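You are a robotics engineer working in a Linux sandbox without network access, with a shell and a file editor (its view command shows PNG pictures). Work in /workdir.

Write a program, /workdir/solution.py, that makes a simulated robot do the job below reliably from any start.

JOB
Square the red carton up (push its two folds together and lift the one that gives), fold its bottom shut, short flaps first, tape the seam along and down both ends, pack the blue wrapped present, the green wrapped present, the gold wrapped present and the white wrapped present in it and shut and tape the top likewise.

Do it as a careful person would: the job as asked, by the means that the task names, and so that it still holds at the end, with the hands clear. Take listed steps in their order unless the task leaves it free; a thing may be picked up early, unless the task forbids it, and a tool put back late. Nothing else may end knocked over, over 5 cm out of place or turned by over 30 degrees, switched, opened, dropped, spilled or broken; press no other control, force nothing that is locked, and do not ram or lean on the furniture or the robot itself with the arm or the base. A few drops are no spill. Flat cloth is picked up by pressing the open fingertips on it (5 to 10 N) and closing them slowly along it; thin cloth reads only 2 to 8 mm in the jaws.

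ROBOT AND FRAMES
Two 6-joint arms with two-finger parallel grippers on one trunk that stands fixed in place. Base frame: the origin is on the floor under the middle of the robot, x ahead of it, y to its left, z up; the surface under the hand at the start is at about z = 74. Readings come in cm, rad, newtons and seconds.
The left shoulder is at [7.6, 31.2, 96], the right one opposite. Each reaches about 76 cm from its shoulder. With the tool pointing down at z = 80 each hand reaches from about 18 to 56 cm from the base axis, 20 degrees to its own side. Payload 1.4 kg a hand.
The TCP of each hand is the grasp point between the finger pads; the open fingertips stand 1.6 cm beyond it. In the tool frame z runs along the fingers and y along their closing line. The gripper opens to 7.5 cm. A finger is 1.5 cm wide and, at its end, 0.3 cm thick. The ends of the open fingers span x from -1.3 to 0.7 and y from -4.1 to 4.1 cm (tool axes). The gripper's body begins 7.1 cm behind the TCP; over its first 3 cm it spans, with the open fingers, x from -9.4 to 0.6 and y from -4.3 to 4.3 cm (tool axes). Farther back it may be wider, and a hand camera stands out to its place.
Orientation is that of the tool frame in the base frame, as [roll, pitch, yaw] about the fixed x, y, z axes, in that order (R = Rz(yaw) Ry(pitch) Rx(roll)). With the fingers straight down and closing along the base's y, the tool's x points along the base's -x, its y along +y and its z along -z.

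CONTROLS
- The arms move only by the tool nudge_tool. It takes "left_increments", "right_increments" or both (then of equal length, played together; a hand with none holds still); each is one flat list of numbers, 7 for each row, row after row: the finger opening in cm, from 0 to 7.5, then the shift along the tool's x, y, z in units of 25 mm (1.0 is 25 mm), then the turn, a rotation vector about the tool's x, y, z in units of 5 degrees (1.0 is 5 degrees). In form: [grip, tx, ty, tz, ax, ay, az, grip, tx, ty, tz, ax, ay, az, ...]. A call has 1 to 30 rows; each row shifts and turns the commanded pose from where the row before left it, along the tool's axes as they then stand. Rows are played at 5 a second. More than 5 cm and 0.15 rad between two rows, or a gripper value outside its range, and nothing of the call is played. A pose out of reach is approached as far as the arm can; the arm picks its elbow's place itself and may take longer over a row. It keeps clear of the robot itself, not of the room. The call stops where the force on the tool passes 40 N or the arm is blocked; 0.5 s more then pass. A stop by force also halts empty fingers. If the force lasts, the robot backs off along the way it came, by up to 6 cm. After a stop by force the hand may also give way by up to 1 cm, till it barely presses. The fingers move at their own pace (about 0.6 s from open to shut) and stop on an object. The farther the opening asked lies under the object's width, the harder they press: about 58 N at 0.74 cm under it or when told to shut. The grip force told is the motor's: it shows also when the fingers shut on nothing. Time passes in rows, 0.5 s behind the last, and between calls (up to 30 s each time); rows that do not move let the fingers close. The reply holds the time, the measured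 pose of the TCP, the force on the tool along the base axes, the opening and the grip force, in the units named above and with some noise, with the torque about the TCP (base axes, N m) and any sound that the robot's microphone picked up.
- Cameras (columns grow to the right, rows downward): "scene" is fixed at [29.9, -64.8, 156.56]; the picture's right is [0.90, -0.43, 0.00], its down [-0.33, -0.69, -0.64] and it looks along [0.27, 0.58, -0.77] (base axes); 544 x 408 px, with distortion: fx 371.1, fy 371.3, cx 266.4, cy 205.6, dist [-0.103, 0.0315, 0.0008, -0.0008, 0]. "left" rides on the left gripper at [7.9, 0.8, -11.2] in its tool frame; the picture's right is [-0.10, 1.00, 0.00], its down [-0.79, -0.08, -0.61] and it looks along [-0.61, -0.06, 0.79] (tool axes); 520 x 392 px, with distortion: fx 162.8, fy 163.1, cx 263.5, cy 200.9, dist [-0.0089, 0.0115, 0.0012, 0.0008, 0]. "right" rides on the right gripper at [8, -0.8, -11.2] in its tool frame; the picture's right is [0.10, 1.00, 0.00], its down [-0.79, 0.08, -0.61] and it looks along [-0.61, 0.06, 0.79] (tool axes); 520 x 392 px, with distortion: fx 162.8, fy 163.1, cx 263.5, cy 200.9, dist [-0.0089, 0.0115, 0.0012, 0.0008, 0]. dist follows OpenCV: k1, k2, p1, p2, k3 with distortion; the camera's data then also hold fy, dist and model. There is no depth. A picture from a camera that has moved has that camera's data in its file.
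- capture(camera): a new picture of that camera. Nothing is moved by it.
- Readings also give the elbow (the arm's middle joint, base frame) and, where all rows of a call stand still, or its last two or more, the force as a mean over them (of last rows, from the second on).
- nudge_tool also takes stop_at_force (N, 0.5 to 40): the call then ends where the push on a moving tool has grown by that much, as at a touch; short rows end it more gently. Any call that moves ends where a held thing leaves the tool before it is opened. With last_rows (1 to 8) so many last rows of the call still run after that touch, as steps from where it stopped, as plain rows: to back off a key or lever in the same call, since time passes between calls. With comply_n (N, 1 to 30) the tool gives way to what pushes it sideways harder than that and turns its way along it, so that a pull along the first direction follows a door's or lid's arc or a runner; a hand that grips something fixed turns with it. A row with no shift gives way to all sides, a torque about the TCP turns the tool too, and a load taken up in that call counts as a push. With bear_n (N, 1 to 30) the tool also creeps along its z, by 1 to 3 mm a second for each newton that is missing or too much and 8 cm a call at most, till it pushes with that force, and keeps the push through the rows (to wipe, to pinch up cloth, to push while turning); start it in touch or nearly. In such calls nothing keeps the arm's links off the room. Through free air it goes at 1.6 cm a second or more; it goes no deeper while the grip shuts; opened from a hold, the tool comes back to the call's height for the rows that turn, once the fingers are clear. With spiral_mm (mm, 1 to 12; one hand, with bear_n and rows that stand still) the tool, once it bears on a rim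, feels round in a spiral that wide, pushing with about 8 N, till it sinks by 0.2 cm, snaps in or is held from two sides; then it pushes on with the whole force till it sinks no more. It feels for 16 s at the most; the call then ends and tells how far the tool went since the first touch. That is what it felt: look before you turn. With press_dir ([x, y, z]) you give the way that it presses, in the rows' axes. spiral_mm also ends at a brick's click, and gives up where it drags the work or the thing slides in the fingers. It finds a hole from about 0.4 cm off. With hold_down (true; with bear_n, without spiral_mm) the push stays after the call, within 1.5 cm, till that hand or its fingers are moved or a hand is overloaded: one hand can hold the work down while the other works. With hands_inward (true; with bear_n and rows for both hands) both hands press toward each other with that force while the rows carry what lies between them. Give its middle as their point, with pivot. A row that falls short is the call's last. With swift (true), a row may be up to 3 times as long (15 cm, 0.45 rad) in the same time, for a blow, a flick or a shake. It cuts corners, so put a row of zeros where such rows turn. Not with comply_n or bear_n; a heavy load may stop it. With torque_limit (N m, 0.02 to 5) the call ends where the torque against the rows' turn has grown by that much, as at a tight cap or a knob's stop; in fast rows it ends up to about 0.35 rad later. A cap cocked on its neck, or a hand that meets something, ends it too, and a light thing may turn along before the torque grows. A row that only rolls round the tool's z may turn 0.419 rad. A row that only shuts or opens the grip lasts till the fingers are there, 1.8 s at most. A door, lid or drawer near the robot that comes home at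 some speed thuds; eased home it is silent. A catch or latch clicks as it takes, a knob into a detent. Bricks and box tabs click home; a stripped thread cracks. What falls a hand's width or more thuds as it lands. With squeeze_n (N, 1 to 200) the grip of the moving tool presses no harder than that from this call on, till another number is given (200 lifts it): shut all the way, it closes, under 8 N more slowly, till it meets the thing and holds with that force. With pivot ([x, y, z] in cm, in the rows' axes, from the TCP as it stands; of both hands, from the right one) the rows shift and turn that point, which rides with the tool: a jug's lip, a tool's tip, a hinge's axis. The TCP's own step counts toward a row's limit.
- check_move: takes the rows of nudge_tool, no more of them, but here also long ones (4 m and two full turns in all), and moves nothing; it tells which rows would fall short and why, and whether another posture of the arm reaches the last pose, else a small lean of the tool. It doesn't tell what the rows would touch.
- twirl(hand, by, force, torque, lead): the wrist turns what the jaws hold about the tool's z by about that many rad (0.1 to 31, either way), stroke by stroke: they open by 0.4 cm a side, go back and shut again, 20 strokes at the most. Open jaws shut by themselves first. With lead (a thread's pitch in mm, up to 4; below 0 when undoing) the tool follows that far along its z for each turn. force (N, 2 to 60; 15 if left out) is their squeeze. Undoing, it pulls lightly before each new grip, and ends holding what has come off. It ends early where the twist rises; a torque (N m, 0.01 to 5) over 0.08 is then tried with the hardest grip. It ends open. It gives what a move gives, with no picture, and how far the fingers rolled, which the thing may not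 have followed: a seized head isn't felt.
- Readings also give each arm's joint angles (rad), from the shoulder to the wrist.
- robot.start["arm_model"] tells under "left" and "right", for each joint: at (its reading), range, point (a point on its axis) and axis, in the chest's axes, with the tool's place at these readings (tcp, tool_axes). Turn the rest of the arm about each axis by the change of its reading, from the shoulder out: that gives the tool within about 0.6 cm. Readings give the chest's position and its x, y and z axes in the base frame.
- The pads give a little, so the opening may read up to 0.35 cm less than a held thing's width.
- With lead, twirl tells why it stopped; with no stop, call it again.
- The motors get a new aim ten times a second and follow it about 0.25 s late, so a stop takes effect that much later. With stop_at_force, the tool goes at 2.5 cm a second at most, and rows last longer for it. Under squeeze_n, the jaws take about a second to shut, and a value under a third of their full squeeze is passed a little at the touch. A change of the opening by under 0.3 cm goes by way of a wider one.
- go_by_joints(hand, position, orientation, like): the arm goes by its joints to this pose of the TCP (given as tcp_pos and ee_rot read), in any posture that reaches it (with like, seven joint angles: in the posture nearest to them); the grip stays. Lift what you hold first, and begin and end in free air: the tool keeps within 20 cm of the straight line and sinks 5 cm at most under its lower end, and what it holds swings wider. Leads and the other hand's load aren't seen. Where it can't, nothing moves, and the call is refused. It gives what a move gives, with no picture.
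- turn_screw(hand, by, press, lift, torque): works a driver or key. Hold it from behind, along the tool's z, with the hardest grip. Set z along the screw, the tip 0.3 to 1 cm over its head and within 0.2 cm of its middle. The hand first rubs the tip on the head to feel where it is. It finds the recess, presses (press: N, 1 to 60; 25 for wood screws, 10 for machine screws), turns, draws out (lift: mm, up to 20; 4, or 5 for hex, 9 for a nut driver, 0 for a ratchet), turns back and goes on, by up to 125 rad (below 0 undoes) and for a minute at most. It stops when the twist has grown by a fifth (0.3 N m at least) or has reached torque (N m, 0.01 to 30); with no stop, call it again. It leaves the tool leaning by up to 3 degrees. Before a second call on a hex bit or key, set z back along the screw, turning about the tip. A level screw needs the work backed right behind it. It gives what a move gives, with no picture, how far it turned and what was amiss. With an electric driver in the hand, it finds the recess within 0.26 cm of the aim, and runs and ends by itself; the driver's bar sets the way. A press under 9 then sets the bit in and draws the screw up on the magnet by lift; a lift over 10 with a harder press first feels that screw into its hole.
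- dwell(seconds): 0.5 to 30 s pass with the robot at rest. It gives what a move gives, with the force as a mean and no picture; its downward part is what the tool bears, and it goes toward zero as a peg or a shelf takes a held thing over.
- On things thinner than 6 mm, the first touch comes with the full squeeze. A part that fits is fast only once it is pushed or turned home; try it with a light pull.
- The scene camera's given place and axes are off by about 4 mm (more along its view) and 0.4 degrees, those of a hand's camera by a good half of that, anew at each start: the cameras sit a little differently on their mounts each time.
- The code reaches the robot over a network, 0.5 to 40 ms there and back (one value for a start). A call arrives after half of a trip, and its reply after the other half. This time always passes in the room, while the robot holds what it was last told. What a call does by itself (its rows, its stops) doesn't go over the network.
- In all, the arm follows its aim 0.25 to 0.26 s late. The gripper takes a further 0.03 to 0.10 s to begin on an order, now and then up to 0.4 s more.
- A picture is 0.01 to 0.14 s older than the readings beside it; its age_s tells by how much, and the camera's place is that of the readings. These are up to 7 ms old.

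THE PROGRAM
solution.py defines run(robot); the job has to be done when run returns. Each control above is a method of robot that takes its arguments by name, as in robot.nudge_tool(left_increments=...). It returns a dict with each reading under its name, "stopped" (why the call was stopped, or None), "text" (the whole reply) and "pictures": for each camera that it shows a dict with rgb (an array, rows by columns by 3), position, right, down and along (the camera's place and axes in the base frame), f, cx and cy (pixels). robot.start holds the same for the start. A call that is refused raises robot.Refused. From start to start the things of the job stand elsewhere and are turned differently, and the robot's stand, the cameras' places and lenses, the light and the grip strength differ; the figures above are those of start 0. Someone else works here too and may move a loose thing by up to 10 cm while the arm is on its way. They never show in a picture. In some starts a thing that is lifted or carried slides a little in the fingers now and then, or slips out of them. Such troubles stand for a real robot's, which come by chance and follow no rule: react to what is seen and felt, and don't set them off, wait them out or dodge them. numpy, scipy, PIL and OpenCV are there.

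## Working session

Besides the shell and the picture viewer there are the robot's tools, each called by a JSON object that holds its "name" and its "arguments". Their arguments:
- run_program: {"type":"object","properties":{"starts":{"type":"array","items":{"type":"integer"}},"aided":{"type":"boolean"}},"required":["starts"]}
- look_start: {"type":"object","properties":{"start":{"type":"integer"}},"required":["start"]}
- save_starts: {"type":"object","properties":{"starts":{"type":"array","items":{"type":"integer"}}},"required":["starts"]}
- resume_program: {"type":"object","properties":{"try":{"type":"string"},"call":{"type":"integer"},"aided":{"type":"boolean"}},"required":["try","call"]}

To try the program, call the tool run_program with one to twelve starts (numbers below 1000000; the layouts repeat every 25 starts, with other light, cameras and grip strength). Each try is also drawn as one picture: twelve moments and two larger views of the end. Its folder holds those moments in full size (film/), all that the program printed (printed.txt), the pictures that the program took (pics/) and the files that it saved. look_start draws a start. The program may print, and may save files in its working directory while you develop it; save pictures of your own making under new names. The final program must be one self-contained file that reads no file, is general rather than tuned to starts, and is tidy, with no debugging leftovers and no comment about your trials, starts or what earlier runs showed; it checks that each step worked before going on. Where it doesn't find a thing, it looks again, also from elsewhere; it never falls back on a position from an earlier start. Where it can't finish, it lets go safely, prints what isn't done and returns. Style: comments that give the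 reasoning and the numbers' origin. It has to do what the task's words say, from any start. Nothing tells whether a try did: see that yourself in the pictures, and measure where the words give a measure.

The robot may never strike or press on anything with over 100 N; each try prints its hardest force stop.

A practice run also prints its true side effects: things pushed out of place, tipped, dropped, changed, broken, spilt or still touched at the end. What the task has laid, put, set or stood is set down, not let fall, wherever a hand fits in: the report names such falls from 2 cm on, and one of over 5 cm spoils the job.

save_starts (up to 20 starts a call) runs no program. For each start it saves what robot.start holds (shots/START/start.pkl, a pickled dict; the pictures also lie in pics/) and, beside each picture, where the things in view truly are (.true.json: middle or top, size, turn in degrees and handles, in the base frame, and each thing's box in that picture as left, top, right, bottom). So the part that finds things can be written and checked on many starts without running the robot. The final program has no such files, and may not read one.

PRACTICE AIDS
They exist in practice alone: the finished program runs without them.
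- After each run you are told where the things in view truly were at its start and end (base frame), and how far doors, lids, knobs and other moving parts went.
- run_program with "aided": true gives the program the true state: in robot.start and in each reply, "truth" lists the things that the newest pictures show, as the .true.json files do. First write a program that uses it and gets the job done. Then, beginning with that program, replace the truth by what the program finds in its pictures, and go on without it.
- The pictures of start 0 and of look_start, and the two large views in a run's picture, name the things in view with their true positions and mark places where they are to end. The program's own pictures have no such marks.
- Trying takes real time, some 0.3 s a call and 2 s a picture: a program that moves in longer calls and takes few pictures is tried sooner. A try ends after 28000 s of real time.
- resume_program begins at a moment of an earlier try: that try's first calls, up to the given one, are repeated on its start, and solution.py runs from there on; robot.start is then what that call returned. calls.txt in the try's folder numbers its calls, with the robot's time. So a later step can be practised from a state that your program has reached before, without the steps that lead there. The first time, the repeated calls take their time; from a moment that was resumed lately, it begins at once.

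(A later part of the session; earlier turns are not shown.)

```bash
cd /workdir && cat src/f_shut.py src/dev.py src/exp.py; cat tools/sum.sh tools/logs.sh tools/mk.sh
```

```text
# ---------------------------------------------------------------- folding the flaps
RIGHT, FAR, LEFT, NEAR = range(4)
SET = .59                                 # the share of a bend that a crease keeps, after it was held for 25 s
MOMENTS = 36, 27                          # N cm that bend a long and a short crease


class Flap:
    """An upper flap of the standing carton. Its angle counts from upright, inwards."""

    def __init__(self, carton, which):
        self.out = az(carton.yaw + 90 * which - 90)
        self.hinge = carton.centre + WALLS[which % 2] * Z + self.out * ((SHORT, LONG)[which % 2] + BOARD / 2)

    def along(self, angle):
        return Z * col(cos(angle)) - self.out * col(sin(angle))

    def at(self, angle, radius, off=0):
        return self.hinge + self.along(angle) * col(radius) + self.along(angle - 90) * col(off)

    def polar(self, x, off):
        inward, up = (self.hinge - x) @ self.out, (x - self.hinge)[2]
        radius = np.hypot(inward, up)
        return np.degrees(np.arctan2(inward, up) + off / radius), radius


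def set_flap(job, which, angle):
    upper = job.carton.upper.copy()
    upper[which] = angle
    job.expect(job.carton.changed(upper=upper))


class Push:
    """One hand's way of folding a flap with its fingertips."""

    def __init__(self, job, arm, which, last):
        self.job, self.arm, self.which, self.last = job, arm, which, last
        self.first = job.carton.upper[which]
        self.moment = MOMENTS[which % 2]
        # Two fingertips side by side keep the near wall from turning, which would shear the carton.
        self.gap = OPEN if which == NEAR else 0
        options = grid([0] if which == NEAR else range(40, 91, 10), range(15, 51, 5), range(30, 76, 5))
        wish = {RIGHT: (70, 20, 35), FAR: (80, 30, 60), LEFT: (70, 20, 35), NEAR: (0, 20, 55)}[which]
        boards = job.carton.boards()
        job.things['carton'] = boards[:4 + which] + boards[5 + which:]
        self.way = job.choose(arm, options, lambda *way: [self.ready(way)] + [
            self.touch(t, way=way) for t in np.linspace(0, 1 if which % 2 else .7, 5)],
            self.gap, ('arm',), abs(options - wish) @ [.004, .01, .005], 1.5)
        job.expect(job.carton)

    def angle(self, t):
        return self.first + (self.last - self.first) * t

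    def touch(self, t, off=.5, way=None):
        heading, low, steep = self.way if way is None else way
        carton, angle = self.job.carton, self.angle(t)
        x = Flap(carton, self.which).at(angle, mix(6.6, 5.4, (angle - 45) / 45), off)
        if self.which == FAR:
            # Fingers that reach over from the side meet this flap's edge first, 3 cm short of their tips.
            x = x + 1.5 * az(carton.yaw + 90) + Flap(carton, FAR).along(angle - 90) * mix(1.2, 0, angle / 50)
        return x, aim(carton.yaw - self.arm.side * heading, mix(low, steep, t))

    def ready(self, way=None):
        x, R = self.touch(0, 2.5, way)
        return x + Z * (4 if self.which == FAR else 0), R

    def aim(self, t):
        flap, angle = Flap(self.job.carton, self.which), self.angle(t)
        x, R = self.touch(t)
        # A push towards the hinge as well presses the carton onto the table.
        force = flap.along(angle + 90) * self.moment / flap.polar(x, 0)[1] - 1.5 * flap.along(angle) * cos(min(angle, 90))
        return Aim(x, R, force=force * mix(.3, 1, (angle - self.first) / 15))

    def behind(self, t):
        """By how much the flap lags. Also learns how stiff its crease is."""
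        flap, angle = Flap(self.job.carton, self.which), self.angle(t)
        got, radius = flap.polar(self.arm.point(), (self.touch(t)[0] - flap.hinge) @ flap.along(angle - 90))
        log('      %s th %.0f got %.0f r %.1f M %.0f/%.0f' % (self.arm.name[0], angle, got, radius, self.moment, self.arm.pushing() @ flap.along(got + 90) * radius))
        if radius < 3:
            raise Trouble('the fingers slid down the flap')
        if angle > self.first + 12:
            self.moment = np.clip(self.arm.pushing() @ flap.along(got + 90) * radius + .3 * (angle - got),
                                  .85 * MOMENTS[self.which % 2], 60)
        return angle - got


def push_flaps(job, flaps, last):
    """Folds two opposite flaps to this angle and lets go. Each hand holds the light carton against the other's push."""
    for _ in job.until_still():
        pushes = [Push(job, arm, which, last) for arm, which in zip((job.right, job.left), flaps)]
        job.take_up({push.arm: (*push.ready(), push.gap) for push in pushes})
        job.look(job.left, job.right, shift=.7)
    job.move({push.arm: [push.ready(), push.touch(0, 2)] for push in pushes}, 1.5)
    before = 0
    for t in np.r_[0, np.linspace(.14, 1, int(last / 22) + 1)]:
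        for _ in range(3):
            job.move({push.arm: [push.aim((before + t) / 2), push.aim(t)] for push in pushes}, .7)
            before = t
            lags = [push.behind(t) for push in pushes]
            note(job)
            if (max(lags) if t == 1 else np.mean(lags)) < 6:
                break
        if np.mean(lags) > 10:
            raise Trouble('a flap does not fold')
    job.wait(25)
    job.move({push.arm: [push.touch(.8, .8), push.touch(.6, 1.5), push.touch(.45, 2)] for push in pushes}, 1)
    for push in pushes:
        set_flap(job, push.which, SET * last)


def lock_short_flaps(job, bias):
    """Folds the left flap while the right hand's fingertips hold one short flap each. Tells whether it went.

    The short flaps spring back by 15 degrees from shut, and a long flap would jam against their edges.
    """
    left, right, last = job.left, job.right, 66

    def press(heading, dip, above):
        return job.carton.at(bias, -.8, above), aim(job.carton.yaw + heading, dip)

    def pinch(dip, angle, back=0):
        # On the flap's near end and in its plane: a pinch bends it without pushing the carton away.
        R = rot(az(job.carton.yaw), angle) @ aim(job.carton.yaw, dip)
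        return Flap(job.carton, LEFT).at(angle, 5.9) + (2.1 - LONG) * az(job.carton.yaw) - back * R[..., 2], R

    options, dips = grid((76, 82, 88), range(50, 71, 4)), grid(range(12, 37, 3))
    for _ in job.until_still():
        # Too steep a hand would come down on the right flap's edge.
        first, job.things['carton'] = job.carton.upper[LEFT], [job.carton.boards()[4 + RIGHT]]
        dip = job.choose(left, dips, lambda dip: [pinch(dip, first, 6), pinch(dip, last - 12), pinch(dip, last), pinch(dip, SET * last, 6)],
                         1, ('arm',), dips[:, 0] / 200)[0]
        job.things['carton'] = job.carton.boards()
        way = job.choose(right, options, lambda *way: [press(*way, 4), press(*way, 7)], OPEN, ('arm',), abs(options - [85, 54]) @ [.01, .01])
        job.take_up({left: (*pinch(dip, first, 6), 4), right: (*press(*way, 5), OPEN)})
        job.look(left, right, shift=.7)
    first, miss, along = job.carton.upper[LEFT], O, az(job.carton.yaw)
    job.move({right: [press(*way, 4)], left: [pinch(dip, first, 4)]}, 1)
    # The arms come to rest some millimetres off their aim, and here 6 mm are all there is to spare.
    for above, force in ((3.2, 0), (2.6, 0), (-.7, 3)):
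        miss = miss + .7 * (right.point() - press(*way, 0)[0]) @ along * along
        right.move(press(*way, above)[0] - miss, force=-force * Z, step=.6)
    note(job, 'pressed', f1(right.point() - press(*way, -.7)[0]))
    left.move(*pinch(dip, first), step=1)
    left.move(grip=0)
    for angles in ((10, 20), (30,), (42, 54, last)):
        job.move({left: [Aim(*pinch(dip, angle), force=-2 * Z) for angle in angles]}, 1)
        note(job, 'pinch', angles[-1], f1(left.point() - left.aimed()), f1(rotvec(left.pose()[1] @ left.R.T)))
        # A jammed flap levers the carton up, and the hand with it.
        jammed = (left.point() - left.aimed())[2] > 1.2
        if jammed:
            break
    if jammed:
        left.move(*pinch(dip, 0), step=1)
    else:
        job.wait(10)
        left.move(*pinch(dip, SET * last), step=1)
        for which, angle in ((LEFT, SET * last), (FAR, 85), (NEAR, 85)):
            set_flap(job, which, angle)
    left.move(grip=3)
    left.shift(-6 * left.R[:, 2], step=1.5)
    right.move(right.aimed() - 3 * right.R[:, 2], step=1)
    right.move(*press(*way, 8))
    return not jammed


def fold_short_flaps(job):
    push_flaps(job, (FAR, NEAR), 127)


def fold_left_flap(job):
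    if not any(lock_short_flaps(job, bias) for bias in (0, 0, .6, -.6, 1.1, -1.1)):
        raise Trouble('the left flap jams on the short ones')


def fold_long_flaps(job):
    """They spring back, and are left standing like a roof."""
    push_flaps(job, (RIGHT, LEFT), 92)
    job.look(job.left, job.right, shift=.7)
    if min(job.carton.upper[[LEFT, RIGHT]]) < 38:
        raise Trouble('the long flaps sprang open')


# ---- development only
import pickle, os, copy, glob, time
np.set_printoptions(precision=2, suppress=True, linewidth=170)
LOG=open('log.txt','w') if __name__!='offline' else None
def log(*a): print(*a,file=LOG,flush=True)
def f1(v,d=1): return ','.join('%.*f'%(d,x) for x in v)
QUIET=[True]
def freeze(b):
    return copy.deepcopy(dict(job={k:v for k,v in b.__dict__.items() if k not in('robot','state','left','right')},arms={a.name:{k:v for k,v in a.__dict__.items() if k!='bot'} for a in (b.left,b.right)}))
def plain(x):
    if isinstance(x,(Box,Carton,Errors)): return {'__c':type(x).__name__,**x.__dict__}
    if isinstance(x,dict): return {k:plain(v) for k,v in x.items()}
    if isinstance(x,list): return [plain(v) for v in x]
    return x
def fancy(x):
    if isinstance(x,dict) and '__c' in x: o=object.__new__(globals()[x['__c']]); o.__dict__.update({k:v for k,v in x.items() if k!='__c'}); return o
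    if isinstance(x,dict): return {k:fancy(v) for k,v in x.items()}
    if isinstance(x,list): return [fancy(v) for v in x]
    return x
def thaw(b,d):
    for a in d['arms'].values(): a.setdefault('taken',None); a.setdefault('lost',False)
    d=fancy(d); b.__dict__.update(d['job'])
    for a in (b.left,b.right): a.__dict__.update(d['arms'][a.name])
class Tap:
    def __init__(s,r): s.r=r; s.start=r.start; s.Refused=r.Refused; s.n=0; s.rec=[]; s.bot=None; s.last=r.start; s.marks={}; s.T={}
    def __getattr__(s,k):
        def call(**kw):
            before=plain(freeze(s.bot)) if k=='capture' else None
            r=getattr(s.r,k)(**kw); s.n+=1; s.last={**s.last,**r}; b=s.bot
            s.rec.append({**{k:v for k,v in s.last.items() if k!='pictures'},'what':k,'kw':kw if k=='capture' else None,'n':s.n,'job':before})
            extra=[l[:110] for l in r['text'].split('\n') if l and not l.startswith(('time_s','left_','right_','chest','taken','stops so')) and 'allow a turn' not in l]
            if extra: log('   !!',s.n,extra)
            if k=='nudge_tool' and not QUIET[0]:
                b.state=r
                log(s.n,' | '.join('%s %s e %s F %s g%.1f'%(a.name[0],f1(a.point()),f1(a.point()-a.aimed()),f1(a.pushing(),0),a.gap()) for a in (b.left,b.right) if a.name+'_increments' in kw),state(b))
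            return r
        return call
    def dump(s): pickle.dump(s.rec,open('rec.pkl','wb')); pickle.dump(s.marks,open('marks.pkl','wb'))
def parts(b): return {t['name'][4:].replace('carton ',''):t for t in b.robot.last.get('truth',[]) if 'red carton' in t['name']}
def true_centre(b):
    T=parts(b)
    for p,q in (('carton','back wall'),('left wall','right wall'),('left wall','back wall')):
        if p in T and q in T and (q!='back wall' or p=='carton'): return (np.array(T[p]['centre'])+T[q]['centre'])/2
def state(b):
    T=parts(b); c=T.get('carton'); C=true_centre(b)
    if not T: return ''
    return 'T %s/%s r%s %s'%(f1(C) if C is not None else '-','%.0f'%c['yaw'] if c else '-','%.0f'%T['left wall']['now'] if 'left wall' in T else '-',' '.join('%s%.0f'%(''.join(w[0] for w in k.split()[:2]),t['now']) for k,t in sorted(T.items()) if 'flap' in k and abs(t['now'])>2.5))
def note(b,*a): log(b.robot.n,*a,state(b))
def truth(b,name): return [t for t in b.robot.last.get('truth',[]) if t['name']==name]
def shot(b,c): return b.robot.capture(camera=c)['pictures'][c]
def _wrap():
    m,ch,nt=Job.match,Bot.choose,Job.note
    def match(s,views,guesses,doubt):
        t=time.process_time(); r=m(s,views,guesses,doubt); c=r[1]
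        log(s.robot.n,'see %s/%.0f r%.0f f%s q%.2f'%(f1(c.centre),c.yaw,c.rack,f1(c.upper,0),r[0]),*['%s %s'%(v.arm.name[0],f1(e)) for v,e in zip(views,r[2][0].reshape(-1,6)) if v.arm],state(s),'%.0fs'%(time.process_time()-t) if time.process_time()-t>2 else ''); return r
    def choose(s,arm,options,poses,gap,ignore=(),cost=0,room=2.):
        sc=s.rate(arm,poses(*options.T),gap,ignore,room); k=np.argmax(sc-cost); log('   pick',sys._getframe(1+(os.getcwd()=='/tmp/dry')).f_code.co_name,arm.name,'%.2f'%sc[k],options[k]); return ch(s,arm,options,poses,gap,ignore,cost,room)
    Job.match,Bot.choose=match,choose
import sys
_wrap()
def run(robot):
    tap=Tap(robot); b=Job(tap); tap.bot=b; first=0
    if os.getcwd()=='/tmp/dry': robot.setup(b)
    elif RESUME:
        first=RESUME[1]; tap.n,d,_=pickle.load(open(glob.glob('/workdir/runs/%s*/marks.pkl'%RESUME[0])[0],'rb'))[first]; thaw(b,d)
    names=[n for n,_ in PLAN]; first=getattr(robot,'first',first) if os.getcwd()=='/tmp/dry' else first
    try:
        for name,step in PLAN[names.index(first) if first else 0:]:
            tap.marks[name]=(tap.n,plain(freeze(b)),{k:v for k,v in b.state.items() if k!='pictures'}); log('==',name,tap.n,'t%.0f'%b.state['time_s']); step(b)
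            if name==LAST: break
        else: name=None
        name=(names+['end'])[names.index(name)+1] if name else 'end'
        tap.marks[name]=(tap.n,plain(freeze(b)),{k:v for k,v in b.state.items() if k!='pictures'}); log('==',name,tap.n,'t%.0f'%b.state['time_s'])
    except (Trouble,robot.Refused) as e:
        log('TROUBLE',e); shot(b,'scene')
        if os.getcwd()=='/tmp/dry': raise
    finally: b.robot.dump()
def gun_truth(b): return ' '.join('T %s/%.0f t%s'%(f1(t['handles'][0]),t['yaw'],t['tilt']) for t in truth(b,'blue tape gun'))
def present_truth(b,n): return ' '.join('T %s/%.0f t%s'%(f1(t['centre']),t['yaw'],t['tilt']) for t in truth(b,'wrapped present') if t['size'][0]==PRESENTS[n][0][0])
def roller_truth(b):
    T=truth(b,'blue tape gun'); C=true_centre(b)
    if not T or C is None: return ''
    F=rot(Z,b.carton.yaw); return 'T h%.1f c%.1f C %s'%(((T[0]['handles'][0]-C)@F)[1],((T[0]['centre']-C)@F)[1],f1((C-b.carton.centre)@F))
RESUME=None; LAST=None
NAMES='survey clear square turn1 swivel shut lock long tape turn2a turn2 turn3 face blue green half1 half2 gold white swivel2 shut2 lock2 long2 tape2 back clearhands'.split()
PLAN=list(zip(NAMES,[lambda b,a=a:attempt(b,*a) for _,A in STEPS for a in A]))
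def where(e):
    import traceback
    return [f.name+str(f.lineno) for f in traceback.extract_tb(e.__traceback__)[1:]]
#!/bin/bash
# sum.sh [run no] : last step reached and retries
cd /workdir; N=${1:-$(ls runs | tail -1 | cut -d_ -f1)}; for R in runs/${N}_*; do echo "#### $R $(grep '^==' $R/log.txt | tail -1)"; awk '/^==/{s=$2} /RETRY/{print "  ",s,$0}' $R/log.txt | sed "s/'//g; s/attempt[0-9]*, //; s/ [a-z]b90//g" | cut -c1-190 | head -${2:-5}; done
#!/bin/bash
# logs.sh [grep pattern] : logs of the newest run_program call
cd /workdir; N=$(ls runs | tail -1 | cut -d_ -f1); for R in runs/${N}_*; do echo "#### $R"; cut -c1-200 $R/log.txt | grep -E "${1:-.}"; done
cd /workdir; cat src/[a-z]_*.py src/dev.py src/exp.py > solution.py; tools/dry.py "$@"; [ -z "$NOPICK" ] && grep -E 'pick|####|DRY' /tmp/dry/log.txt
```

```bash
cd /workdir && cut -c1-200 runs/063_start120/log.txt | awk '/== long/{f=1} f' | head -70
```

```text
== long 143 t274
   pick __init__ right 1.00 [70. 20. 35.]
   pick __init__ left 1.00 [70. 20. 35.]
148 see 40.2,-15.5,87.0/-34 r88 f0,85,36,85 q0.80 l -0.3,0.2,0.7,-2.4,-1.7,-0.8 r 0.3,0.1,-0.3,0.1,0.4,-0.9 T 39.8,-15.8,87.1/147 r88 fb37 lb88 
      r th 0 got 1 r 6.4 M 36/-7
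      l th 39 got 41 r 6.6 M 36/9
150 T 39.9,-15.9,87.1/147 r88 fb38 lb88
      r th 13 got 12 r 6.3 M 36/31
      l th 46 got 40 r 6.4 M 36/40
151 T 40.2,-15.6,87.2/147 r88 bb8 fb38 lb88
      r th 33 got 29 r 6.6 M 31/46
      l th 58 got 52 r 5.7 M 36/43
152 T 41.0,-15.2,87.1/147 r89 bb17 fb57 lb88
      r th 52 got 57 r 5.9 M 47/13
      l th 69 got 85 r 5.9 M 44/26
153 T 42.9,-12.2,87.1/148 r88 bb9 fb81 lb89
      r th 72 got 106 r 4.0 M 31/-0
      l th 81 got 91 r 5.6 M 31/22
154 T 43.0,-12.2,87.1/148 r88 bb9 fb85 lb90
      r th 92 got 139 r 4.4 M 31/2
      l th 92 got 101 r 5.2 M 31/25
155 T 43.0,-11.9,87.1/148 r88 bb9 fb90 lb90
160 see 43.9,-11.7,87.0/-31 r88 f19,85,53,85 q0.66 l -0.2,0.0,0.5,-2.5,-1.5,-0.8 r 0.1,0.1,-0.6,0.1,1.1,-1.1 T 43.6,-11.9,87.1/149 r88 bb9 fb53 lb88 2s
160 RETRY the long flaps sprang open ['fold_long_flaps1563'] T 43.6,-11.9,87.1/149 r88 bb9 fb53 lb88
168 see 44.4,-11.8,87.0/-32 r87 f12,86,57,85 q0.75 l -0.1,-0.4,0.4,-3.1,-2.1,-0.5 r 0.1,0.1,-0.3,-0.5,0.3,-0.9 T 44.0,-11.8,87.1/149 r88 bb9 fb53 ft5 lb88 rb86 
   pick turn_over left 1.00 [10. 30. 30.  1.]
   pick turn_over right 1.00 [80. 18. 24.  1.]
174 see 44.4,-11.6,87.0/-31 r87 f12,86,53,85 q0.69 l -0.8,0.7,0.9,-1.3,-2.8,-0.9 r 0.3,0.2,-0.2,-0.3,0.6,-1.0 T 44.0,-11.8,87.1/149 r88 bb9 fb53 ft5 lb88 rb86 2s
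181 see 41.7,-16.0,87.0/-35 r87 f11,86,52,85 q0.69 l -0.9,0.7,1.0,-1.6,-2.7,-1.1 r 0.2,0.2,-0.3,-0.4,0.7,-0.7 T 41.3,-16.1,87.1/145 r88 bb9 fb52 ft4 lb89 rb86 
   pick __init__ right 1.00 [70. 20. 35.]
   pick __init__ left 0.98 [70. 20. 35.]
186 see 41.6,-15.9,87.0/-35 r88 f9,86,52,85 q0.72 l -0.1,0.2,0.6,-2.5,-2.2,-0.7 r 0.3,0.1,-0.3,0.0,0.5,-1.1 T 41.3,-16.1,87.1/145 r88 bb9 fb52 lb89 
      r th 11 got 11 r 6.5 M 36/9
      l th 52 got 54 r 6.1 M 36/10
188 T 41.3,-16.1,87.1/145 r88 bb10 fb54 lb89
      r th 22 got 23 r 6.4 M 36/19
      l th 57 got 61 r 5.7 M 36/16
189 T 41.5,-15.8,87.1/145 r88 bb17 fb64 lb89
      r th 40 got 40 r 6.7 M 36/30
      l th 66 got 80 r 5.7 M 36/20
190 T 42.3,-14.5,86.9/145 r88 bb21 fb83 lb90
      r th 57 got 73 r 4.5 M 31/6
      l th 75 got 89 r 5.5 M 31/16
191 T 44.0,-12.3,87.1/146 r88 bb9 fb85 lb90
      r th 75 got 113 r 3.9 M 31/0
      l th 83 got 97 r 5.4 M 31/19
192 T 44.0,-12.3,87.1/146 r88 bb9 fb89 lb90
      r th 92 got 141 r 4.5 M 31/1
      l th 92 got 100 r 5.3 M 31/25
193 T 44.0,-12.3,87.1/146 r88 bb9 fb90 lb90
198 see 45.0,-11.9,87.0/-35 r87 f19,86,55,85 q0.61 l -0.2,0.0,0.4,-2.5,-1.5,-0.7 r 0.2,0.1,-0.6,-0.1,0.9,-1.2 T 44.7,-12.0,87.1/147 r88 bb9 fb55 lb89 3s
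198 RETRY the long flaps sprang open ['fold_long_flaps1563'] T 44.7,-12.0,87.1/147 r88 bb9 fb55 lb89
206 see 45.8,-11.9,87.1/-34 r88 f7,85,55,85 q0.74 l -0.4,0.1,-0.1,-1.3,-0.7,-0.5 r 0.2,0.0,-0.3,-0.5,0.3,-1.0 T 45.4,-11.8,87.1/146 r88 bb9 fb53 ft5 lb89 rb86 
   pick turn_over left 0.90 [10. 30. 30.  1.]
   pick turn_over right 1.00 [80. 18. 24.  1.]
212 see 45.8,-11.7,87.0/-33 r87 f9,86,53,85 q0.69 l -0.8,0.7,0.8,-1.3,-2.8,-0.9 r 0.3,0.1,-0.1,-0.2,0.4,-1.2 T 45.4,-11.8,87.1/146 r88 bb9 fb53 ft5 lb89 rb86 3s
219 see 41.7,-16.0,87.0/-35 r87 f8,86,52,85 q0.75 l -0.9,0.7,0.9,-1.6,-2.7,-1.1 r 0.1,0.2,-0.3,-0.5,0.8,-0.9 T 41.2,-16.1,87.1/145 r88 bb8 fb52 ft5 lb89 rb86 
   pick __init__ right 1.00 [70. 20. 35.]
   pick __init__ left 1.00 [70. 20. 35.]
224 see 41.6,-15.9,87.0/-35 r88 f9,86,53,85 q0.72 l -0.2,0.2,0.5,-2.4,-2.1,-0.6 r 0.3,0.1,-0.3,0.0,0.5,-1.2 T 41.2,-16.1,87.1/145 r88 bb8 fb52 lb89 
      r th 8 got 9 r 6.7 M 36/4
      l th 52 got 54 r 6.2 M 36/10
226 T 41.2,-16.1,87.1/145 r88 bb9 fb54 lb89
      r th 20 got 22 r 6.6 M 36/12
      l th 58 got 61 r 5.9 M 36/17
227 T 41.5,-15.8,87.1/145 r88 bb16 fb62 lb89
      r th 38 got 38 r 6.8 M 36/30
      l th 66 got 82 r 5.6 M 36/19
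228 T 42.2,-14.8,87.0/145 r88 bb21 fb83 lb90
      r th 56 got 53 r 6.6 M 31/43
```

```bash
cd /workdir && ls runs/063_start112 runs/063_start112/film; tools/sum.sh 063 8
```

```text
runs/063_start112:
calls.txt
film
film.png
log.txt
marks.pkl
pics
printed.txt
rec.pkl
solution.py

runs/063_start112/film:
00_0s.png
01_60s.png
02_158s.png
03_233s.png
04_376s.png
05_507s.png
06_591s.png
07_732s.png
08_797s.png
09_855s.png
10_968s.png
11_1074s.png
#### runs/063_start112 == end 600 t1074
#### runs/063_start113 == blue 320 t590
   clear 24 RETRY the blue present has slipped from the hand [clear_table1993, move_present1980, set_down966, travel409, play309] T 47.6,-21.4,74.7/-84 r2 
   blue 330 RETRY the blue present has slipped from the hand [pack2051, travel409, play309] T 41.5,-12.0,79.2/18 r91
   blue 346 RETRY the blue present cannot be reached [pack2025, take_present1876] T 41.5,-12.0,79.2/18 r91
   blue 351 RETRY the left hand was stopped on its way [let_go2139, overlook922, travel411] T 41.5,-12.0,79.2/18 r91
   blue 418 RETRY the blue present cannot be reached [pack2023, move_present1975, take_present1876] T -/57 r91 
#### runs/063_start114 == end 639 t1105
#### runs/063_start115 == end 623 t1093
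   green 311 RETRY the hand missed the green present [pack2023, move_present1975, take_present1886, grasp952] T 41.8,-13.7,79.4/17 r91
#### runs/063_start116 == end 595 t1045
#### runs/063_start117 == clear 20 t25
   clear 49 RETRY the white present cannot be reached [clear_table1993, move_present1975, take_present1876] T 50.5,-24.0,74.7/-87 r2 
   clear 86 RETRY the white present cannot be reached [clear_table1993, move_present1975, take_present1876] T 50.5,-24.0,74.7/-87 r2 
   clear 123 RETRY the white present cannot be reached [clear_table1993, move_present1975, take_present1876] T 50.5,-24.0,74.7/-87 r2 
   clear 160 RETRY the white present cannot be reached [clear_table1993, move_present1975, take_present1876] T 50.5,-24.0,74.7/-87 r2 
#### runs/063_start118 == blue 344 t616
   clear 18 RETRY the hand missed the gold present [clear_table1993, move_present1975, take_present1886, grasp952] T 52.2,-24.5,74.7/-89 r2 
   clear 29 RETRY the gold present cannot be reached [clear_table1993, move_present1975, take_present1876] T 52.2,-24.5,74.7/-89 r2 
   blue 373 RETRY the blue present cannot be reached [pack2023, move_present1975, take_present1876] T 44.1,-15.8,79.2/21 r90
   blue 410 RETRY the blue present cannot be reached [pack2023, move_present1975, take_present1876] T 44.1,-15.8,79.2/21 r90
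   blue 453 RETRY the blue present cannot be reached [pack2023, move_present1975, take_present1876] T 44.3,-16.2,79.2/22 r90
   blue 499 RETRY the blue present cannot be reached [pack2023, move_present1975, take_present1876] T 44.5,-16.8,79.2/24 r90
#### runs/063_start119 == end 593 t1035
#### runs/063_start120 == long 143 t274
   long 160 RETRY the long flaps sprang open [fold_long_flaps1563] T 43.6,-11.9,87.1/149 r88 bb9 fb53 lb88
   long 198 RETRY the long flaps sprang open [fold_long_flaps1563] T 44.7,-12.0,87.1/147 r88 bb9 fb55 lb89
   long 236 RETRY the long flaps sprang open [fold_long_flaps1563] T 44.6,-11.8,87.1/146 r88 bb8 fb53 lb88
   long 274 RETRY the long flaps sprang open [fold_long_flaps1563] T 44.8,-11.9,87.1/150 r88 bb9 fb56 lb89
#### runs/063_start121 == end 599 t1069
   gold 358 RETRY the right hand cannot reach [58.  7. 81.] [pack2025, take_present1881, travel397] T 41.2,-13.0,79.2/-164 r91
#### runs/063_start122 == end 639 t1097
   gold 391 RETRY the hand missed the gold present [pack2023, move_present1975, take_present1886, grasp952] T 42.9,-12.1,79.2/-164 r91
#### runs/063_start123 == end 591 t1073
   gold 360 RETRY the gold present cannot be reached [pack2025, take_present1876] T 42.4,-12.4,79.2/-165 r92
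```

View /workdir/runs/063_start112/film.png

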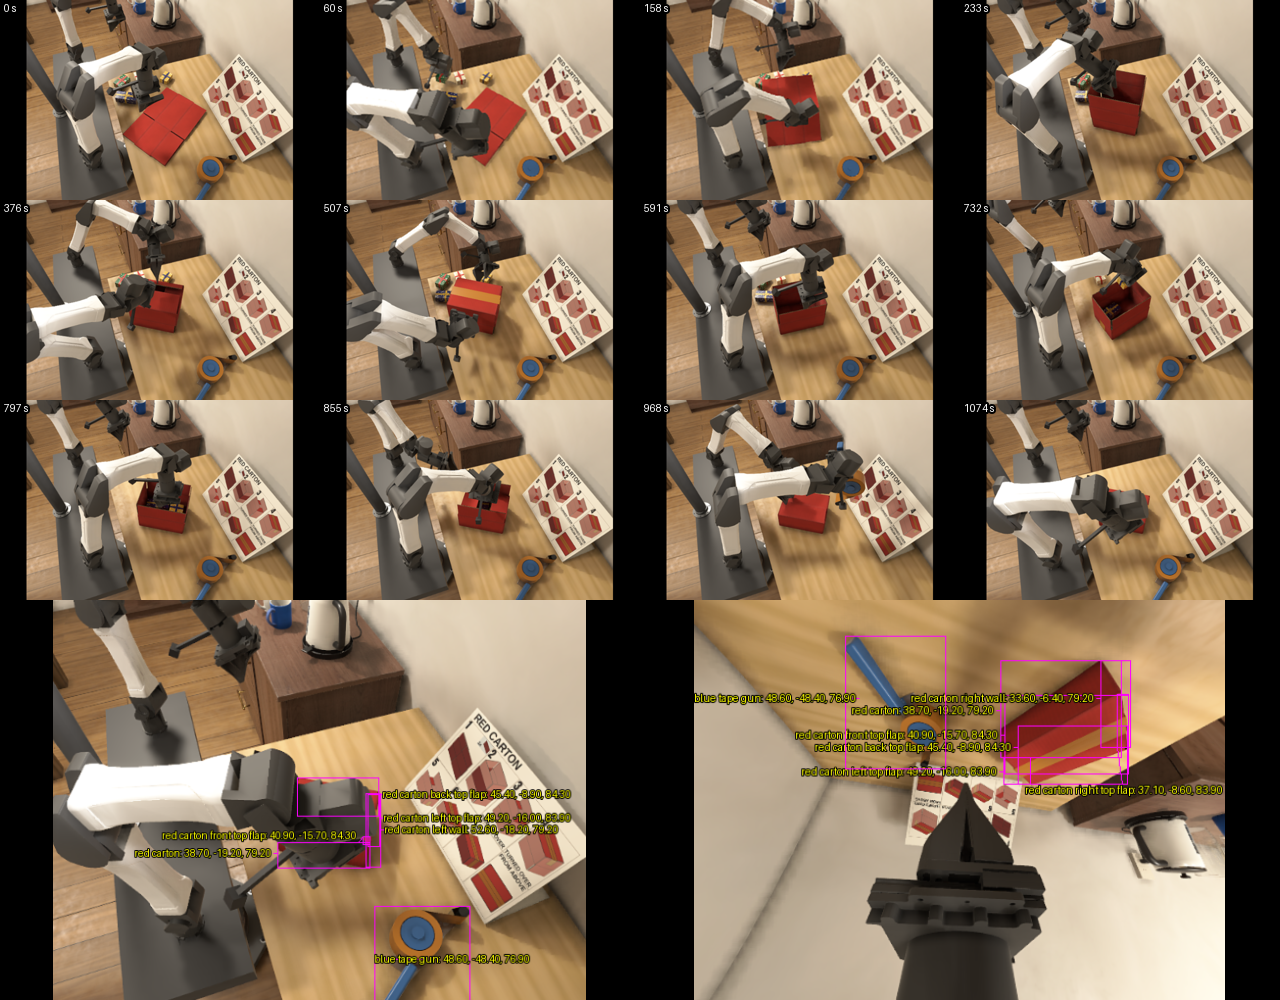

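```bash
cd /workdir && for s in 112 114 115 116 119 121 122 123 113 118; do echo "## $s"; awk '/^== long/{f=1} /^== tape/{f=0} f' runs/063_start$s/log.txt | grep -E '^[0-9]+ T' | sed 's/ [a-z][bt]\(8[5-9]\|90\|91\) *$//' | cut -c1-60 | awk '{printf "%s %s %s %s | ", $3, $5, $6, ($7 ~ /^[bf]t/ ? $7 : "")} END{print ""}' | cut -c1-600; done
```

```text
## 112
39.0,-11.3,87.2/148 fb37 lb88  | 39.5,-10.8,87.1/147 bb9 fb48 ft3 | 39.8,-10.2,87.1/147 bb20 fb65 ft8 | 40.0,-10.2,87.1/147 bb42 fb72 ft8 | 39.2,-11.2,87.1/147 bb78 bt8  | 39.2,-11.2,87.1/147 bb90 bt7  | 43.2,-12.3,79.2/148 bb90 bt36  | 43.2,-12.3,79.2/148 bb90 bt44 ft12 | 43.2,-12.3,79.2/148 bb90 bt57 ft32 | 43.2,-12.3,79.2/148 bb90 bt64 ft54 | 43.2,-12.3,79.2/148 bb90 bt83 ft75 | 43.2,-12.3,79.2/148 bb90 bt86 ft90 | 
## 114
43.4,-12.8,87.1/146 fb38 lb88  | 43.8,-12.4,87.1/146 bb8 fb37 ft4 | 44.1,-12.0,87.1/146 bb22 fb63 ft8 | 44.1,-12.2,87.1/146 bb47 fb72 ft6 | 43.5,-13.0,87.1/146 bb77 fb78  | 43.6,-12.8,87.1/146 bb90 fb90  | 44.0,-12.7,79.2/147 bt38   | 44.0,-12.7,79.2/147 bt46 ft12  | 44.0,-12.7,79.2/147 bt60 ft32  | 44.0,-12.7,79.2/147 bt67 ft53  | 44.0,-12.7,79.2/147 bt83 ft74  | 44.0,-12.7,79.2/147 bt90 ft90  | 
## 115
41.1,-13.2,87.1/144 fb38 lb88  | 41.4,-12.8,87.1/145 bb9 fb47 ft4 | 41.8,-12.3,87.1/145 bb22 fb62 ft8 | 41.7,-12.4,87.1/145 bb45 fb69 ft7 | 41.2,-13.1,87.1/145 bb83 bt6  | 41.2,-13.1,87.1/145 bb90 bt6  | 43.8,-12.5,79.2/147 bt37 ft3  | 43.8,-12.5,79.2/147 bt47 ft14  | 43.8,-12.5,79.2/147 bt60 ft33  | 43.8,-12.5,79.2/147 bt65 ft55  | 43.8,-12.5,79.2/147 bt82 ft76  | 43.8,-12.5,79.2/147 bt90 ft90  | 
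## 116
40.8,-13.5,87.1/143 fb39 lb87  | 40.8,-13.4,87.1/143 bb9 fb47  | 41.4,-12.9,87.1/143 bb20 fb65 ft7 | 41.4,-12.8,87.1/143 bb42 fb72 ft8 | 40.9,-13.6,87.1/143 bb70 bt6  | 41.0,-13.4,87.1/143 bb90 bt5  | 43.4,-12.7,79.2/146 bt40 fb90  | 43.4,-12.7,79.2/146 bt49 fb90 ft10 | 43.4,-12.7,79.2/146 bt60 fb90 ft28 | 43.4,-12.7,79.2/146 bt68 fb90 ft48 | 43.4,-12.7,79.2/146 bt82 fb90 ft68 | 43.4,-12.7,79.2/146 bt90 fb90 ft90 | 
## 119
40.7,-15.7,87.1/146 fb38 lb88  | 40.9,-15.3,87.1/146 bb9 fb47  | 41.4,-14.8,87.1/146 bb20 fb64  | 41.5,-14.7,87.1/146 bb40 fb71  | 41.0,-15.2,87.1/146 bb68 bt4  | 41.0,-15.4,87.1/146 bb90 bt5  | 43.6,-15.5,79.2/147 bt37 lt86  | 43.6,-15.5,79.2/147 bt45 ft11  | 43.6,-15.5,79.2/147 bt60 ft30  | 43.6,-15.5,79.2/147 bt66 ft51  | 43.6,-15.5,79.2/147 bt82 ft69  | 43.6,-15.5,79.2/147 bt89 ft90  | 
## 121
40.3,-12.5,87.1/146 fb40 rb84  | 40.5,-12.2,87.1/146 bb10 fb45 ft3 | 40.9,-11.8,87.1/146 bb23 fb65 ft7 | 40.8,-11.8,87.1/146 bb46 fb73 ft6 | 40.2,-12.7,87.1/146 bb86 fb76  | 40.4,-12.5,87.1/146 bb90 fb90  | 42.8,-12.6,79.2/147 bt39 lt88  | 42.8,-12.6,79.2/147 bt48 ft11  | 42.8,-12.6,79.2/147 bt63 ft28  | 42.8,-12.6,79.2/147 bt70 ft50  | 42.8,-12.6,79.2/147 bt80 ft73  | 42.8,-12.6,79.2/147 bt90 ft90  | 
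## 122
40.6,-12.5,87.1/146 fb40 lb88  | 41.0,-12.2,87.1/146 bb8 fb40 ft4 | 41.5,-11.8,87.1/146 bb23 fb68 ft8 | 41.5,-11.7,87.1/146 bb44 fb72 ft8 | 41.0,-12.4,87.1/146 bb74 bt5  | 41.0,-12.4,87.1/146 bb90 bt5  | 44.3,-12.3,79.2/147 bb90 bt39  | 44.3,-12.3,79.2/147 bb90 bt48 ft12 | 44.3,-12.3,79.2/147 bb90 bt60 ft30 | 44.3,-12.3,79.2/147 bb90 bt67 ft54 | 44.3,-12.3,79.2/147 bb90 bt83 ft76 | 44.3,-12.3,79.2/147 bb90 bt90 ft90 | 
## 123
40.7,-13.4,87.1/145 fb38 lb84  | 40.9,-13.2,87.1/145 bb8 fb40 ft3 | 41.4,-12.6,87.1/145 bb21 fb68 ft8 | 41.3,-12.7,87.1/145 bb42 fb74 ft8 | 40.8,-13.5,87.1/145 bb89 fb80  | 40.8,-13.4,87.1/145 bb90 fb90  | 44.0,-12.9,79.2/148 bt37 lt88  | 44.0,-12.9,79.2/148 bt44 ft9  | 44.0,-12.9,79.2/148 bt61 ft28  | 44.0,-12.9,79.2/148 bt67 ft49  | 44.0,-12.9,79.2/148 bt82 ft70  | 44.0,-12.9,79.2/148 bt90 ft90  | 
## 113
41.1,-12.7,87.1/147 fb39 lb88  | 41.4,-12.4,87.1/147 bb8 fb40 ft3 | 42.0,-11.9,87.1/147 bb20 fb67 ft8 | 42.0,-11.9,87.1/147 bb40 fb73 ft8 | 41.3,-12.9,87.1/147 bb74 fb80  | 41.5,-12.6,87.1/147 bb90 fb90 ft3 | 
## 118
43.1,-12.7,87.1/146 fb37   | 43.5,-12.3,87.2/146 bb9 fb39  | 43.8,-11.9,87.1/146 bb23 fb64  | 43.9,-11.8,87.1/146 bb44 fb71  | 43.2,-12.7,87.1/146 bb90 bt6  | 43.2,-12.7,87.1/146 bb90 bt6  | 
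```

```bash
cd /workdir && cut -c1-190 runs/063_start117/log.txt | sed 's/ T 50.5,-24.0,74.7\/-87 r2//' | head -48; echo; cut -c1-190 runs/063_start118/log.txt | awk '/== clear/{f=1} /== square/{f=0} f' | sed 's/ T 52.2.*//'
```

```text
== survey 0 t0
5 see 49.8,-24.2,74.6/-87 r2 f0,0,0,0 q0.85 l -1.3,0.1,-1.0,-0.9,4.9,1.9 r -0.6,0.3,-0.3,1.2,1.0,-1.2  
   pick hover right 1.00 [66.]
8 see 49.8,-24.1,74.6/-87 r2 f0,0,0,0 q0.78 r -0.7,0.2,-0.3,1.5,0.5,-1.1 T 50.5,-24.0,74.7/-87 r-  
   pick hover left 1.00 [66.]
11 see 49.7,-24.2,74.6/-87 r2 f0,0,0,0 q0.80 l -0.9,0.7,-1.4,-0.5,5.1,1.8  
   pick hover left 1.00 [66.]
14 see 49.7,-24.2,74.6/-87 r2 f0,0,0,0 q0.73 l -1.0,0.2,-1.3,-2.6,4.7,1.4  
   pick hover left 1.00 [66.]
17 see 49.7,-24.2,74.6/-87 r2 f0,0,0,0 q0.78 l -1.1,0.5,-1.1,-0.9,5.1,1.9  
   pick hover left 1.00 [56.]
20 see 49.7,-24.2,74.6/-87 r2 f0,0,0,0 q0.81 l -0.7,0.9,-1.7,-0.4,5.5,1.0  
== clear 20 t25
   pick hook left 1.00 [ 1.  0. 42.]
27 pulled 59.3,9.2,92.0 T 60.7,8.9,76.0/-91 t0 
   pick hook left 1.05 [ 1.  0. 58.]
34 pulled 55.8,10.0,131.2 T 57.1,9.8,76.0/-49 t0 
   pick hook left 1.38 [ 1.  0. 66.]
41 pulled 54.8,10.8,151.2 T 56.3,10.4,76.0/-29 t0 
   pick hook left 1.43 [ 1.  0. 66.]
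48 pulled 54.6,10.7,152.4 T 56.1,10.5,76.0/-25 t0 
   pick hold white left -2.15 [180.  40.]
49 RETRY the white present cannot be reached ['clear_table1993', 'move_present1975', 'take_present1876'] 
57 see 49.8,-24.1,74.6/-87 r2 f0,0,0,0 q0.87 l -0.9,0.4,-1.2,-0.9,5.2,1.6 r -0.8,0.1,-0.2,1.1,0.9,-1.5 T 50.5,-24.0,74.7/-87 r-  
   pick hook left 1.43 [ 1.  0. 66.]
64 pulled 54.7,10.6,152.3 T 56.1,10.5,76.0/-24 t0 
   pick hook left 1.43 [ 1.  0. 66.]
71 pulled 54.6,10.5,151.2 T 56.1,10.5,76.0/-23 t0 
   pick hook left 1.43 [ 1.  0. 66.]
78 pulled 54.6,10.6,153.7 T 56.0,10.5,76.0/-23 t0 
   pick hook left 1.43 [ 1.  0. 66.]
85 pulled 54.6,10.6,153.4 T 56.0,10.5,76.0/-23 t0 
   pick hold white left -2.07 [180.  44.]
86 RETRY the white present cannot be reached ['clear_table1993', 'move_present1975', 'take_present1876'] 
94 see 49.7,-24.1,74.6/-87 r2 f0,0,0,0 q0.86 l -0.9,0.4,-1.2,-0.9,5.2,1.5 r -0.8,0.1,-0.2,1.1,0.8,-1.4 T 50.5,-24.0,74.7/-87 r-  
   pick hook left 1.43 [ 1.  0. 66.]
101 pulled 54.7,10.6,152.9 T 56.0,10.5,76.0/-22 t0 
   pick hook left 1.43 [ 1.  0. 66.]
108 pulled 54.8,10.7,155.9 T 56.0,10.5,76.0/-22 t0 
   pick hook left 1.43 [ 1.  0. 66.]
115 pulled 54.6,10.7,155.7 T 56.0,10.5,76.0/-22 t0 
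   pick hook left 1.43 [ 1.  0. 66.]
122 pulled 54.6,10.7,156.1 T 56.0,10.5,76.0/-22 t0 
   pick hold white left -2.07 [180.  44.]
123 RETRY the white present cannot be reached ['clear_table1993', 'move_present1975', 'take_present1876'] 
131 see 49.7,-24.1,74.6/-87 r2 f0,0,0,0 q0.88 l -0.9,0.5,-1.2,-1.0,5.2,1.6 r -0.8,0.0,-0.2,1.2,0.8,-1.4 T 50.5,-24.0,74.7/-87 r-  
   pick hook left 1.43 [ 1.  0. 66.]
138 pulled 54.6,10.7,155.6 T 56.0,10.5,76.0/-22 t0 

== clear 11 t12
   pick hold gold left 0.82 [ 0. 52.]
18 took gold gap 0.00 60.5,0.7,4.0 T 66.5,-0.2,75.7/5 t0
18 RETRY the hand missed the gold present ['clear_table1993', 'move_present1975', 'take_present1886', 'grasp952']
26 see 52.1,-24.7,74.7/-89 r2 f0,0,0,0 q0.83 l 0.2,-0.1,0.0,0.4,-0.7,-2.1 r -0.2,0.0,-0.9,-0.4,1.4,1.1 T -/- r-  
   pick hold gold left 0.28 [ 0. 52.]
   pick hold gold left -1.32 [ 0. 44.]
29 RETRY the gold present cannot be reached ['clear_table1993', 'move_present1975', 'take_present1876']
37 see 52.1,-24.7,74.6/-89 r2 f0,0,0,0 q0.86 l 0.2,-0.0,0.0,0.4,-0.6,-2.1 r -0.3,-0.0,-0.9,-0.4,1.4,1.0
   pick hold blue left 1.00 [180.  56.]
44 took blue gap 5.19 46.8,-0.1,167.3 T 46.5,0.2,75.9/167 t0
   pick place blue 0.63 0.49 [ 51.54   4.5  -15.  ]
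   pick hook right 1.34 [-1.  0. 38.]
   pick hover right 1.00 [51.]
60 pulled 64.3,-0.9,17.6 T 65.3,-1.5,75.7/18 t0
   pick hold gold right 0.44 [ 0. 44.]
67 took gold gap 4.98 64.5,-1.4,17.2 T 65.2,-1.3,75.7/18 t0
   pick place gold 0.92 0.60 [50.04 13.5  60.  ]
```

```bash
cd /workdir && cut -c1-190 runs/063_start118/log.txt | awk '/== blue/{f=1} f' | head -24;  echo; cut -c1-200 runs/063_start113/log.txt | awk '/== clear/{f=1} /== square/{f=0} /== blue/{f=1} f' | head -60; grep -n "PRESENTS =" -A8 src/c_see.py
```

```text
== blue 344 t616
   pick hook right 1.43 [-1.  0. 62.]
351 pulled 47.4,1.9,137.4 T 47.3,1.6,75.9/139 t0 T 44.0,-15.6,79.2/22 r90 fb90 lb90 rb90
   pick hook right 1.20 [  1. -10.  66.]
358 pulled 44.9,-0.5,168.0 T 45.0,-0.7,75.9/168 t0 T 44.1,-15.8,79.2/21 r90 fb90 lb90 rb90
   pick hook right 1.44 [  1. -10.  66.]
365 pulled 44.0,-1.9,3.0 T 44.0,-1.9,75.9/-177 t0 T 44.1,-15.8,79.2/21 r90 fb90 lb90 rb90
   pick hook right 1.48 [ -1. -20.  66.]
372 pulled 44.1,-1.8,5.1 T 43.8,-2.1,75.9/-174 t0 T 44.1,-15.8,79.2/21 r90 fb90 lb90 rb90
   pick hold blue left -1.33 [180.  88.]
373 RETRY the blue present cannot be reached ['pack2023', 'move_present1975', 'take_present1876'] T 44.1,-15.8,79.2/21 r90 lb90
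381 see 44.1,-16.0,79.2/20 r90 f0,0,0,0 q0.75 l 0.1,-0.1,0.1,0.5,-0.7,-2.3 r -0.2,0.1,-0.5,-0.9,1.8,0.3 T 44.1,-15.8,79.2/21 r90 bb90 fb90 
   pick hook right 1.59 [-1.  0. 66.]
388 pulled 43.3,-3.1,17.6 T 43.4,-3.0,75.9/-164 t0 T 44.1,-15.8,79.2/21 r90 bb90 fb90 lb90 rb90
   pick hook right 1.58 [ -1. -10.  66.]
395 pulled 43.2,-3.3,16.9 T 43.3,-3.3,75.9/-161 t0 T 44.1,-15.8,79.2/21 r90 bb90 fb90 rb90
   pick hook right 1.58 [ -1. -10.  66.]
402 pulled 43.0,-3.6,19.2 T 43.3,-3.6,75.9/-158 t0 T 44.1,-15.8,79.2/21 r90 bb90 fb90 rb90
   pick hook right 1.59 [ -1. -10.  66.]
409 pulled 43.3,-3.6,20.9 T 43.3,-3.8,75.9/-156 t0 T 44.1,-15.8,79.2/21 r90 bb90 fb90 rb90
   pick hold blue left -1.18 [180.  64.]
410 RETRY the blue present cannot be reached ['pack2023', 'move_present1975', 'take_present1876'] T 44.1,-15.8,79.2/21 r90 bb90
418 see 44.1,-16.0,79.2/20 r90 f0,0,0,0 q0.74 l 0.1,-0.1,0.1,0.4,-0.7,-2.3 r -0.2,0.1,-0.5,-0.9,1.7,0.2 T 44.1,-15.8,79.2/21 r90 bb90 fb90 
   pick hook right 1.59 [ -1. -10.  66.]

== clear 14 t21
   pick hold blue left 1.00 [ 0. 56.]
21 took blue gap 5.20 41.5,2.1,-6.9 T 41.9,3.3,75.9/-7 t0 T 47.6,-21.4,74.7/-84 r2 
   pick place blue 0.91 0.60 [46.95 12.   60.  ]
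   !! 23 ['stopped in row 7 (left hand): the held thing left the tool; the commanded pose is now the measured one']
24 RETRY the blue present has slipped from the hand ['clear_table1993', 'move_present1980', 'set_down966', 'travel409', 'play309'] T 47.6,-21.4,74.7/-84 r2 
32 see 47.2,-21.8,74.6/-84 r2 f0,0,0,0 q0.76 l -0.7,-0.1,-0.5,-1.3,2.7,-1.2 r -0.1,-0.2,-0.7,-0.1,1.2,2.5 T 47.6,-21.4,74.7/-84 r2  
   pick hold blue left 1.00 [ 0. 56.]
   pick hold blue left 1.00 [ 0. 56.]
41 took blue gap 5.20 45.2,2.8,-6.2 T 44.0,3.8,77.8/-6 t21 T 47.6,-21.4,74.7/-84 r2 
   pick place blue 0.92 0.60 [46.95 12.   60.  ]
== blue 320 t590
   pick hold blue right 0.96 [ 0. 52.]
327 took blue gap 5.20 46.2,11.6,59.2 T 46.5,11.4,75.9/60 t0 T 41.5,-12.0,79.2/18 r91 lb90
   !! 329 ['stopped in row 8 (right hand): the held thing left the tool; the commanded pose is now the measured one']
330 RETRY the blue present has slipped from the hand ['pack2051', 'travel409', 'play309'] T 41.5,-12.0,79.2/18 r91 lb90
338 see 41.5,-12.6,79.2/17 r90 f0,0,0,0 q0.74 l -0.7,0.1,-0.3,-1.4,2.7,-1.8 r -0.2,-0.2,-0.6,-0.3,0.9,1.9 T 41.5,-12.0,79.2/18 r91 bb90 fb90 lb90 
   inside blue 0 184 189
   pick hold blue right 0.96 [ 0. 52.]
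   pick hover right 1.00 [51.]
   pick hold blue right -3.65 [ 0. 48.]
346 RETRY the blue present cannot be reached ['pack2025', 'take_present1876'] T 41.5,-12.0,79.2/18 r91 lb90
   !! 350 ['left hand out of reach, approached as far as the arm can: row 8 (row 8: the arm would meet the other arm; shor']
   !! 351 ['left hand out of reach, approached as far as the arm can: row 1 (row 1: the arm would meet the other arm; shor']
351 RETRY the left hand was stopped on its way ['let_go2139', 'overlook922', 'travel411'] T 41.5,-12.0,79.2/18 r91 lb90
   !! 353 ['left hand out of reach, approached as far as the arm can: row 1 (row 1: the arm would meet the other arm; shor']
359 see 41.5,-12.6,79.2/17 r90 f0,0,0,0 q0.72 l -0.7,0.1,-0.3,-1.5,2.7,-1.8 r -0.2,-0.1,-0.5,-0.2,0.6,1.9 T 41.5,-12.0,79.2/18 r91 bb90 fb90 lb90 
   inside blue 0 145 189
   pick hook right 0.58 [-1. 30. 38.]
   pick hover right 1.00 [56.]
   pick hover right 1.00 [56.]
375 pulled 64.7,-3.7,97.9 T 49.2,16.0,79.7/-92 t90 T 48.5,-19.8,79.2/34 r91 lb90 rb90
   pick hook right 0.58 [-1. 30. 38.]
   pick hover right 1.00 [56.]
   pick hover right 1.00 [56.]
389 pulled 64.6,-3.7,96.5 T 49.2,16.0,79.7/-92 t90 T 53.0,-23.5,79.2/45 r91 lb90 rb90 rt8
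   pick hook right 0.69 [-1. 30. 38.]
   pick hover right 1.00 [56.]
   !! 398 ['stopped in row 9 (right hand): the arm was blocked (hand on something outside); the commanded pose is now the ']
   pick hover right 1.00 [56.]
403 pulled 64.9,-3.7,99.0 T 49.2,16.0,79.7/-92 t90 T 62.5,-22.9,79.2/45 r91 lb90 rt4
   pick hook right 0.49 [-1. 30. 38.]
   pick hover right 1.00 [56.]
   pick hover right 1.00 [56.]
417 pulled 64.9,-3.7,99.0 T 49.2,16.0,79.7/-92 t90 T 67.0,-29.0,79.2/57 r91 lb90 rt8
   pick hold blue left -2.81 [180.  40.]
418 RETRY the blue present cannot be reached ['pack2023', 'move_present1975', 'take_present1876'] T -/57 r91 
TROUBLE the blue present cannot be reached
246:PRESENTS = dict(blue=((11.5, 5.2, 3.8), 'gold'), green=((8.5, 5.5, 4), 'red'),
247-                gold=((7, 5, 3.4), 'blue'), white=((7.5, 5.4, 4), 'red'))
248-RIBBON = .9
249-LEAFLET = np.array([19.3, 42, 26.5])     # it stands like a tent, with its ridge over the middle
250-# The gun from the middle of its handle: x towards the roller, y towards the roll, z across.
251-ROLL, ROLLER, GUN_HALF = np.array([12.4, 2.45, 0]), np.array([23.4, -3.3, 0]), 2.9
252-HANDLE, HUB = np.array([6, 1.05, 1.0]), 3.65
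253-
254-
```

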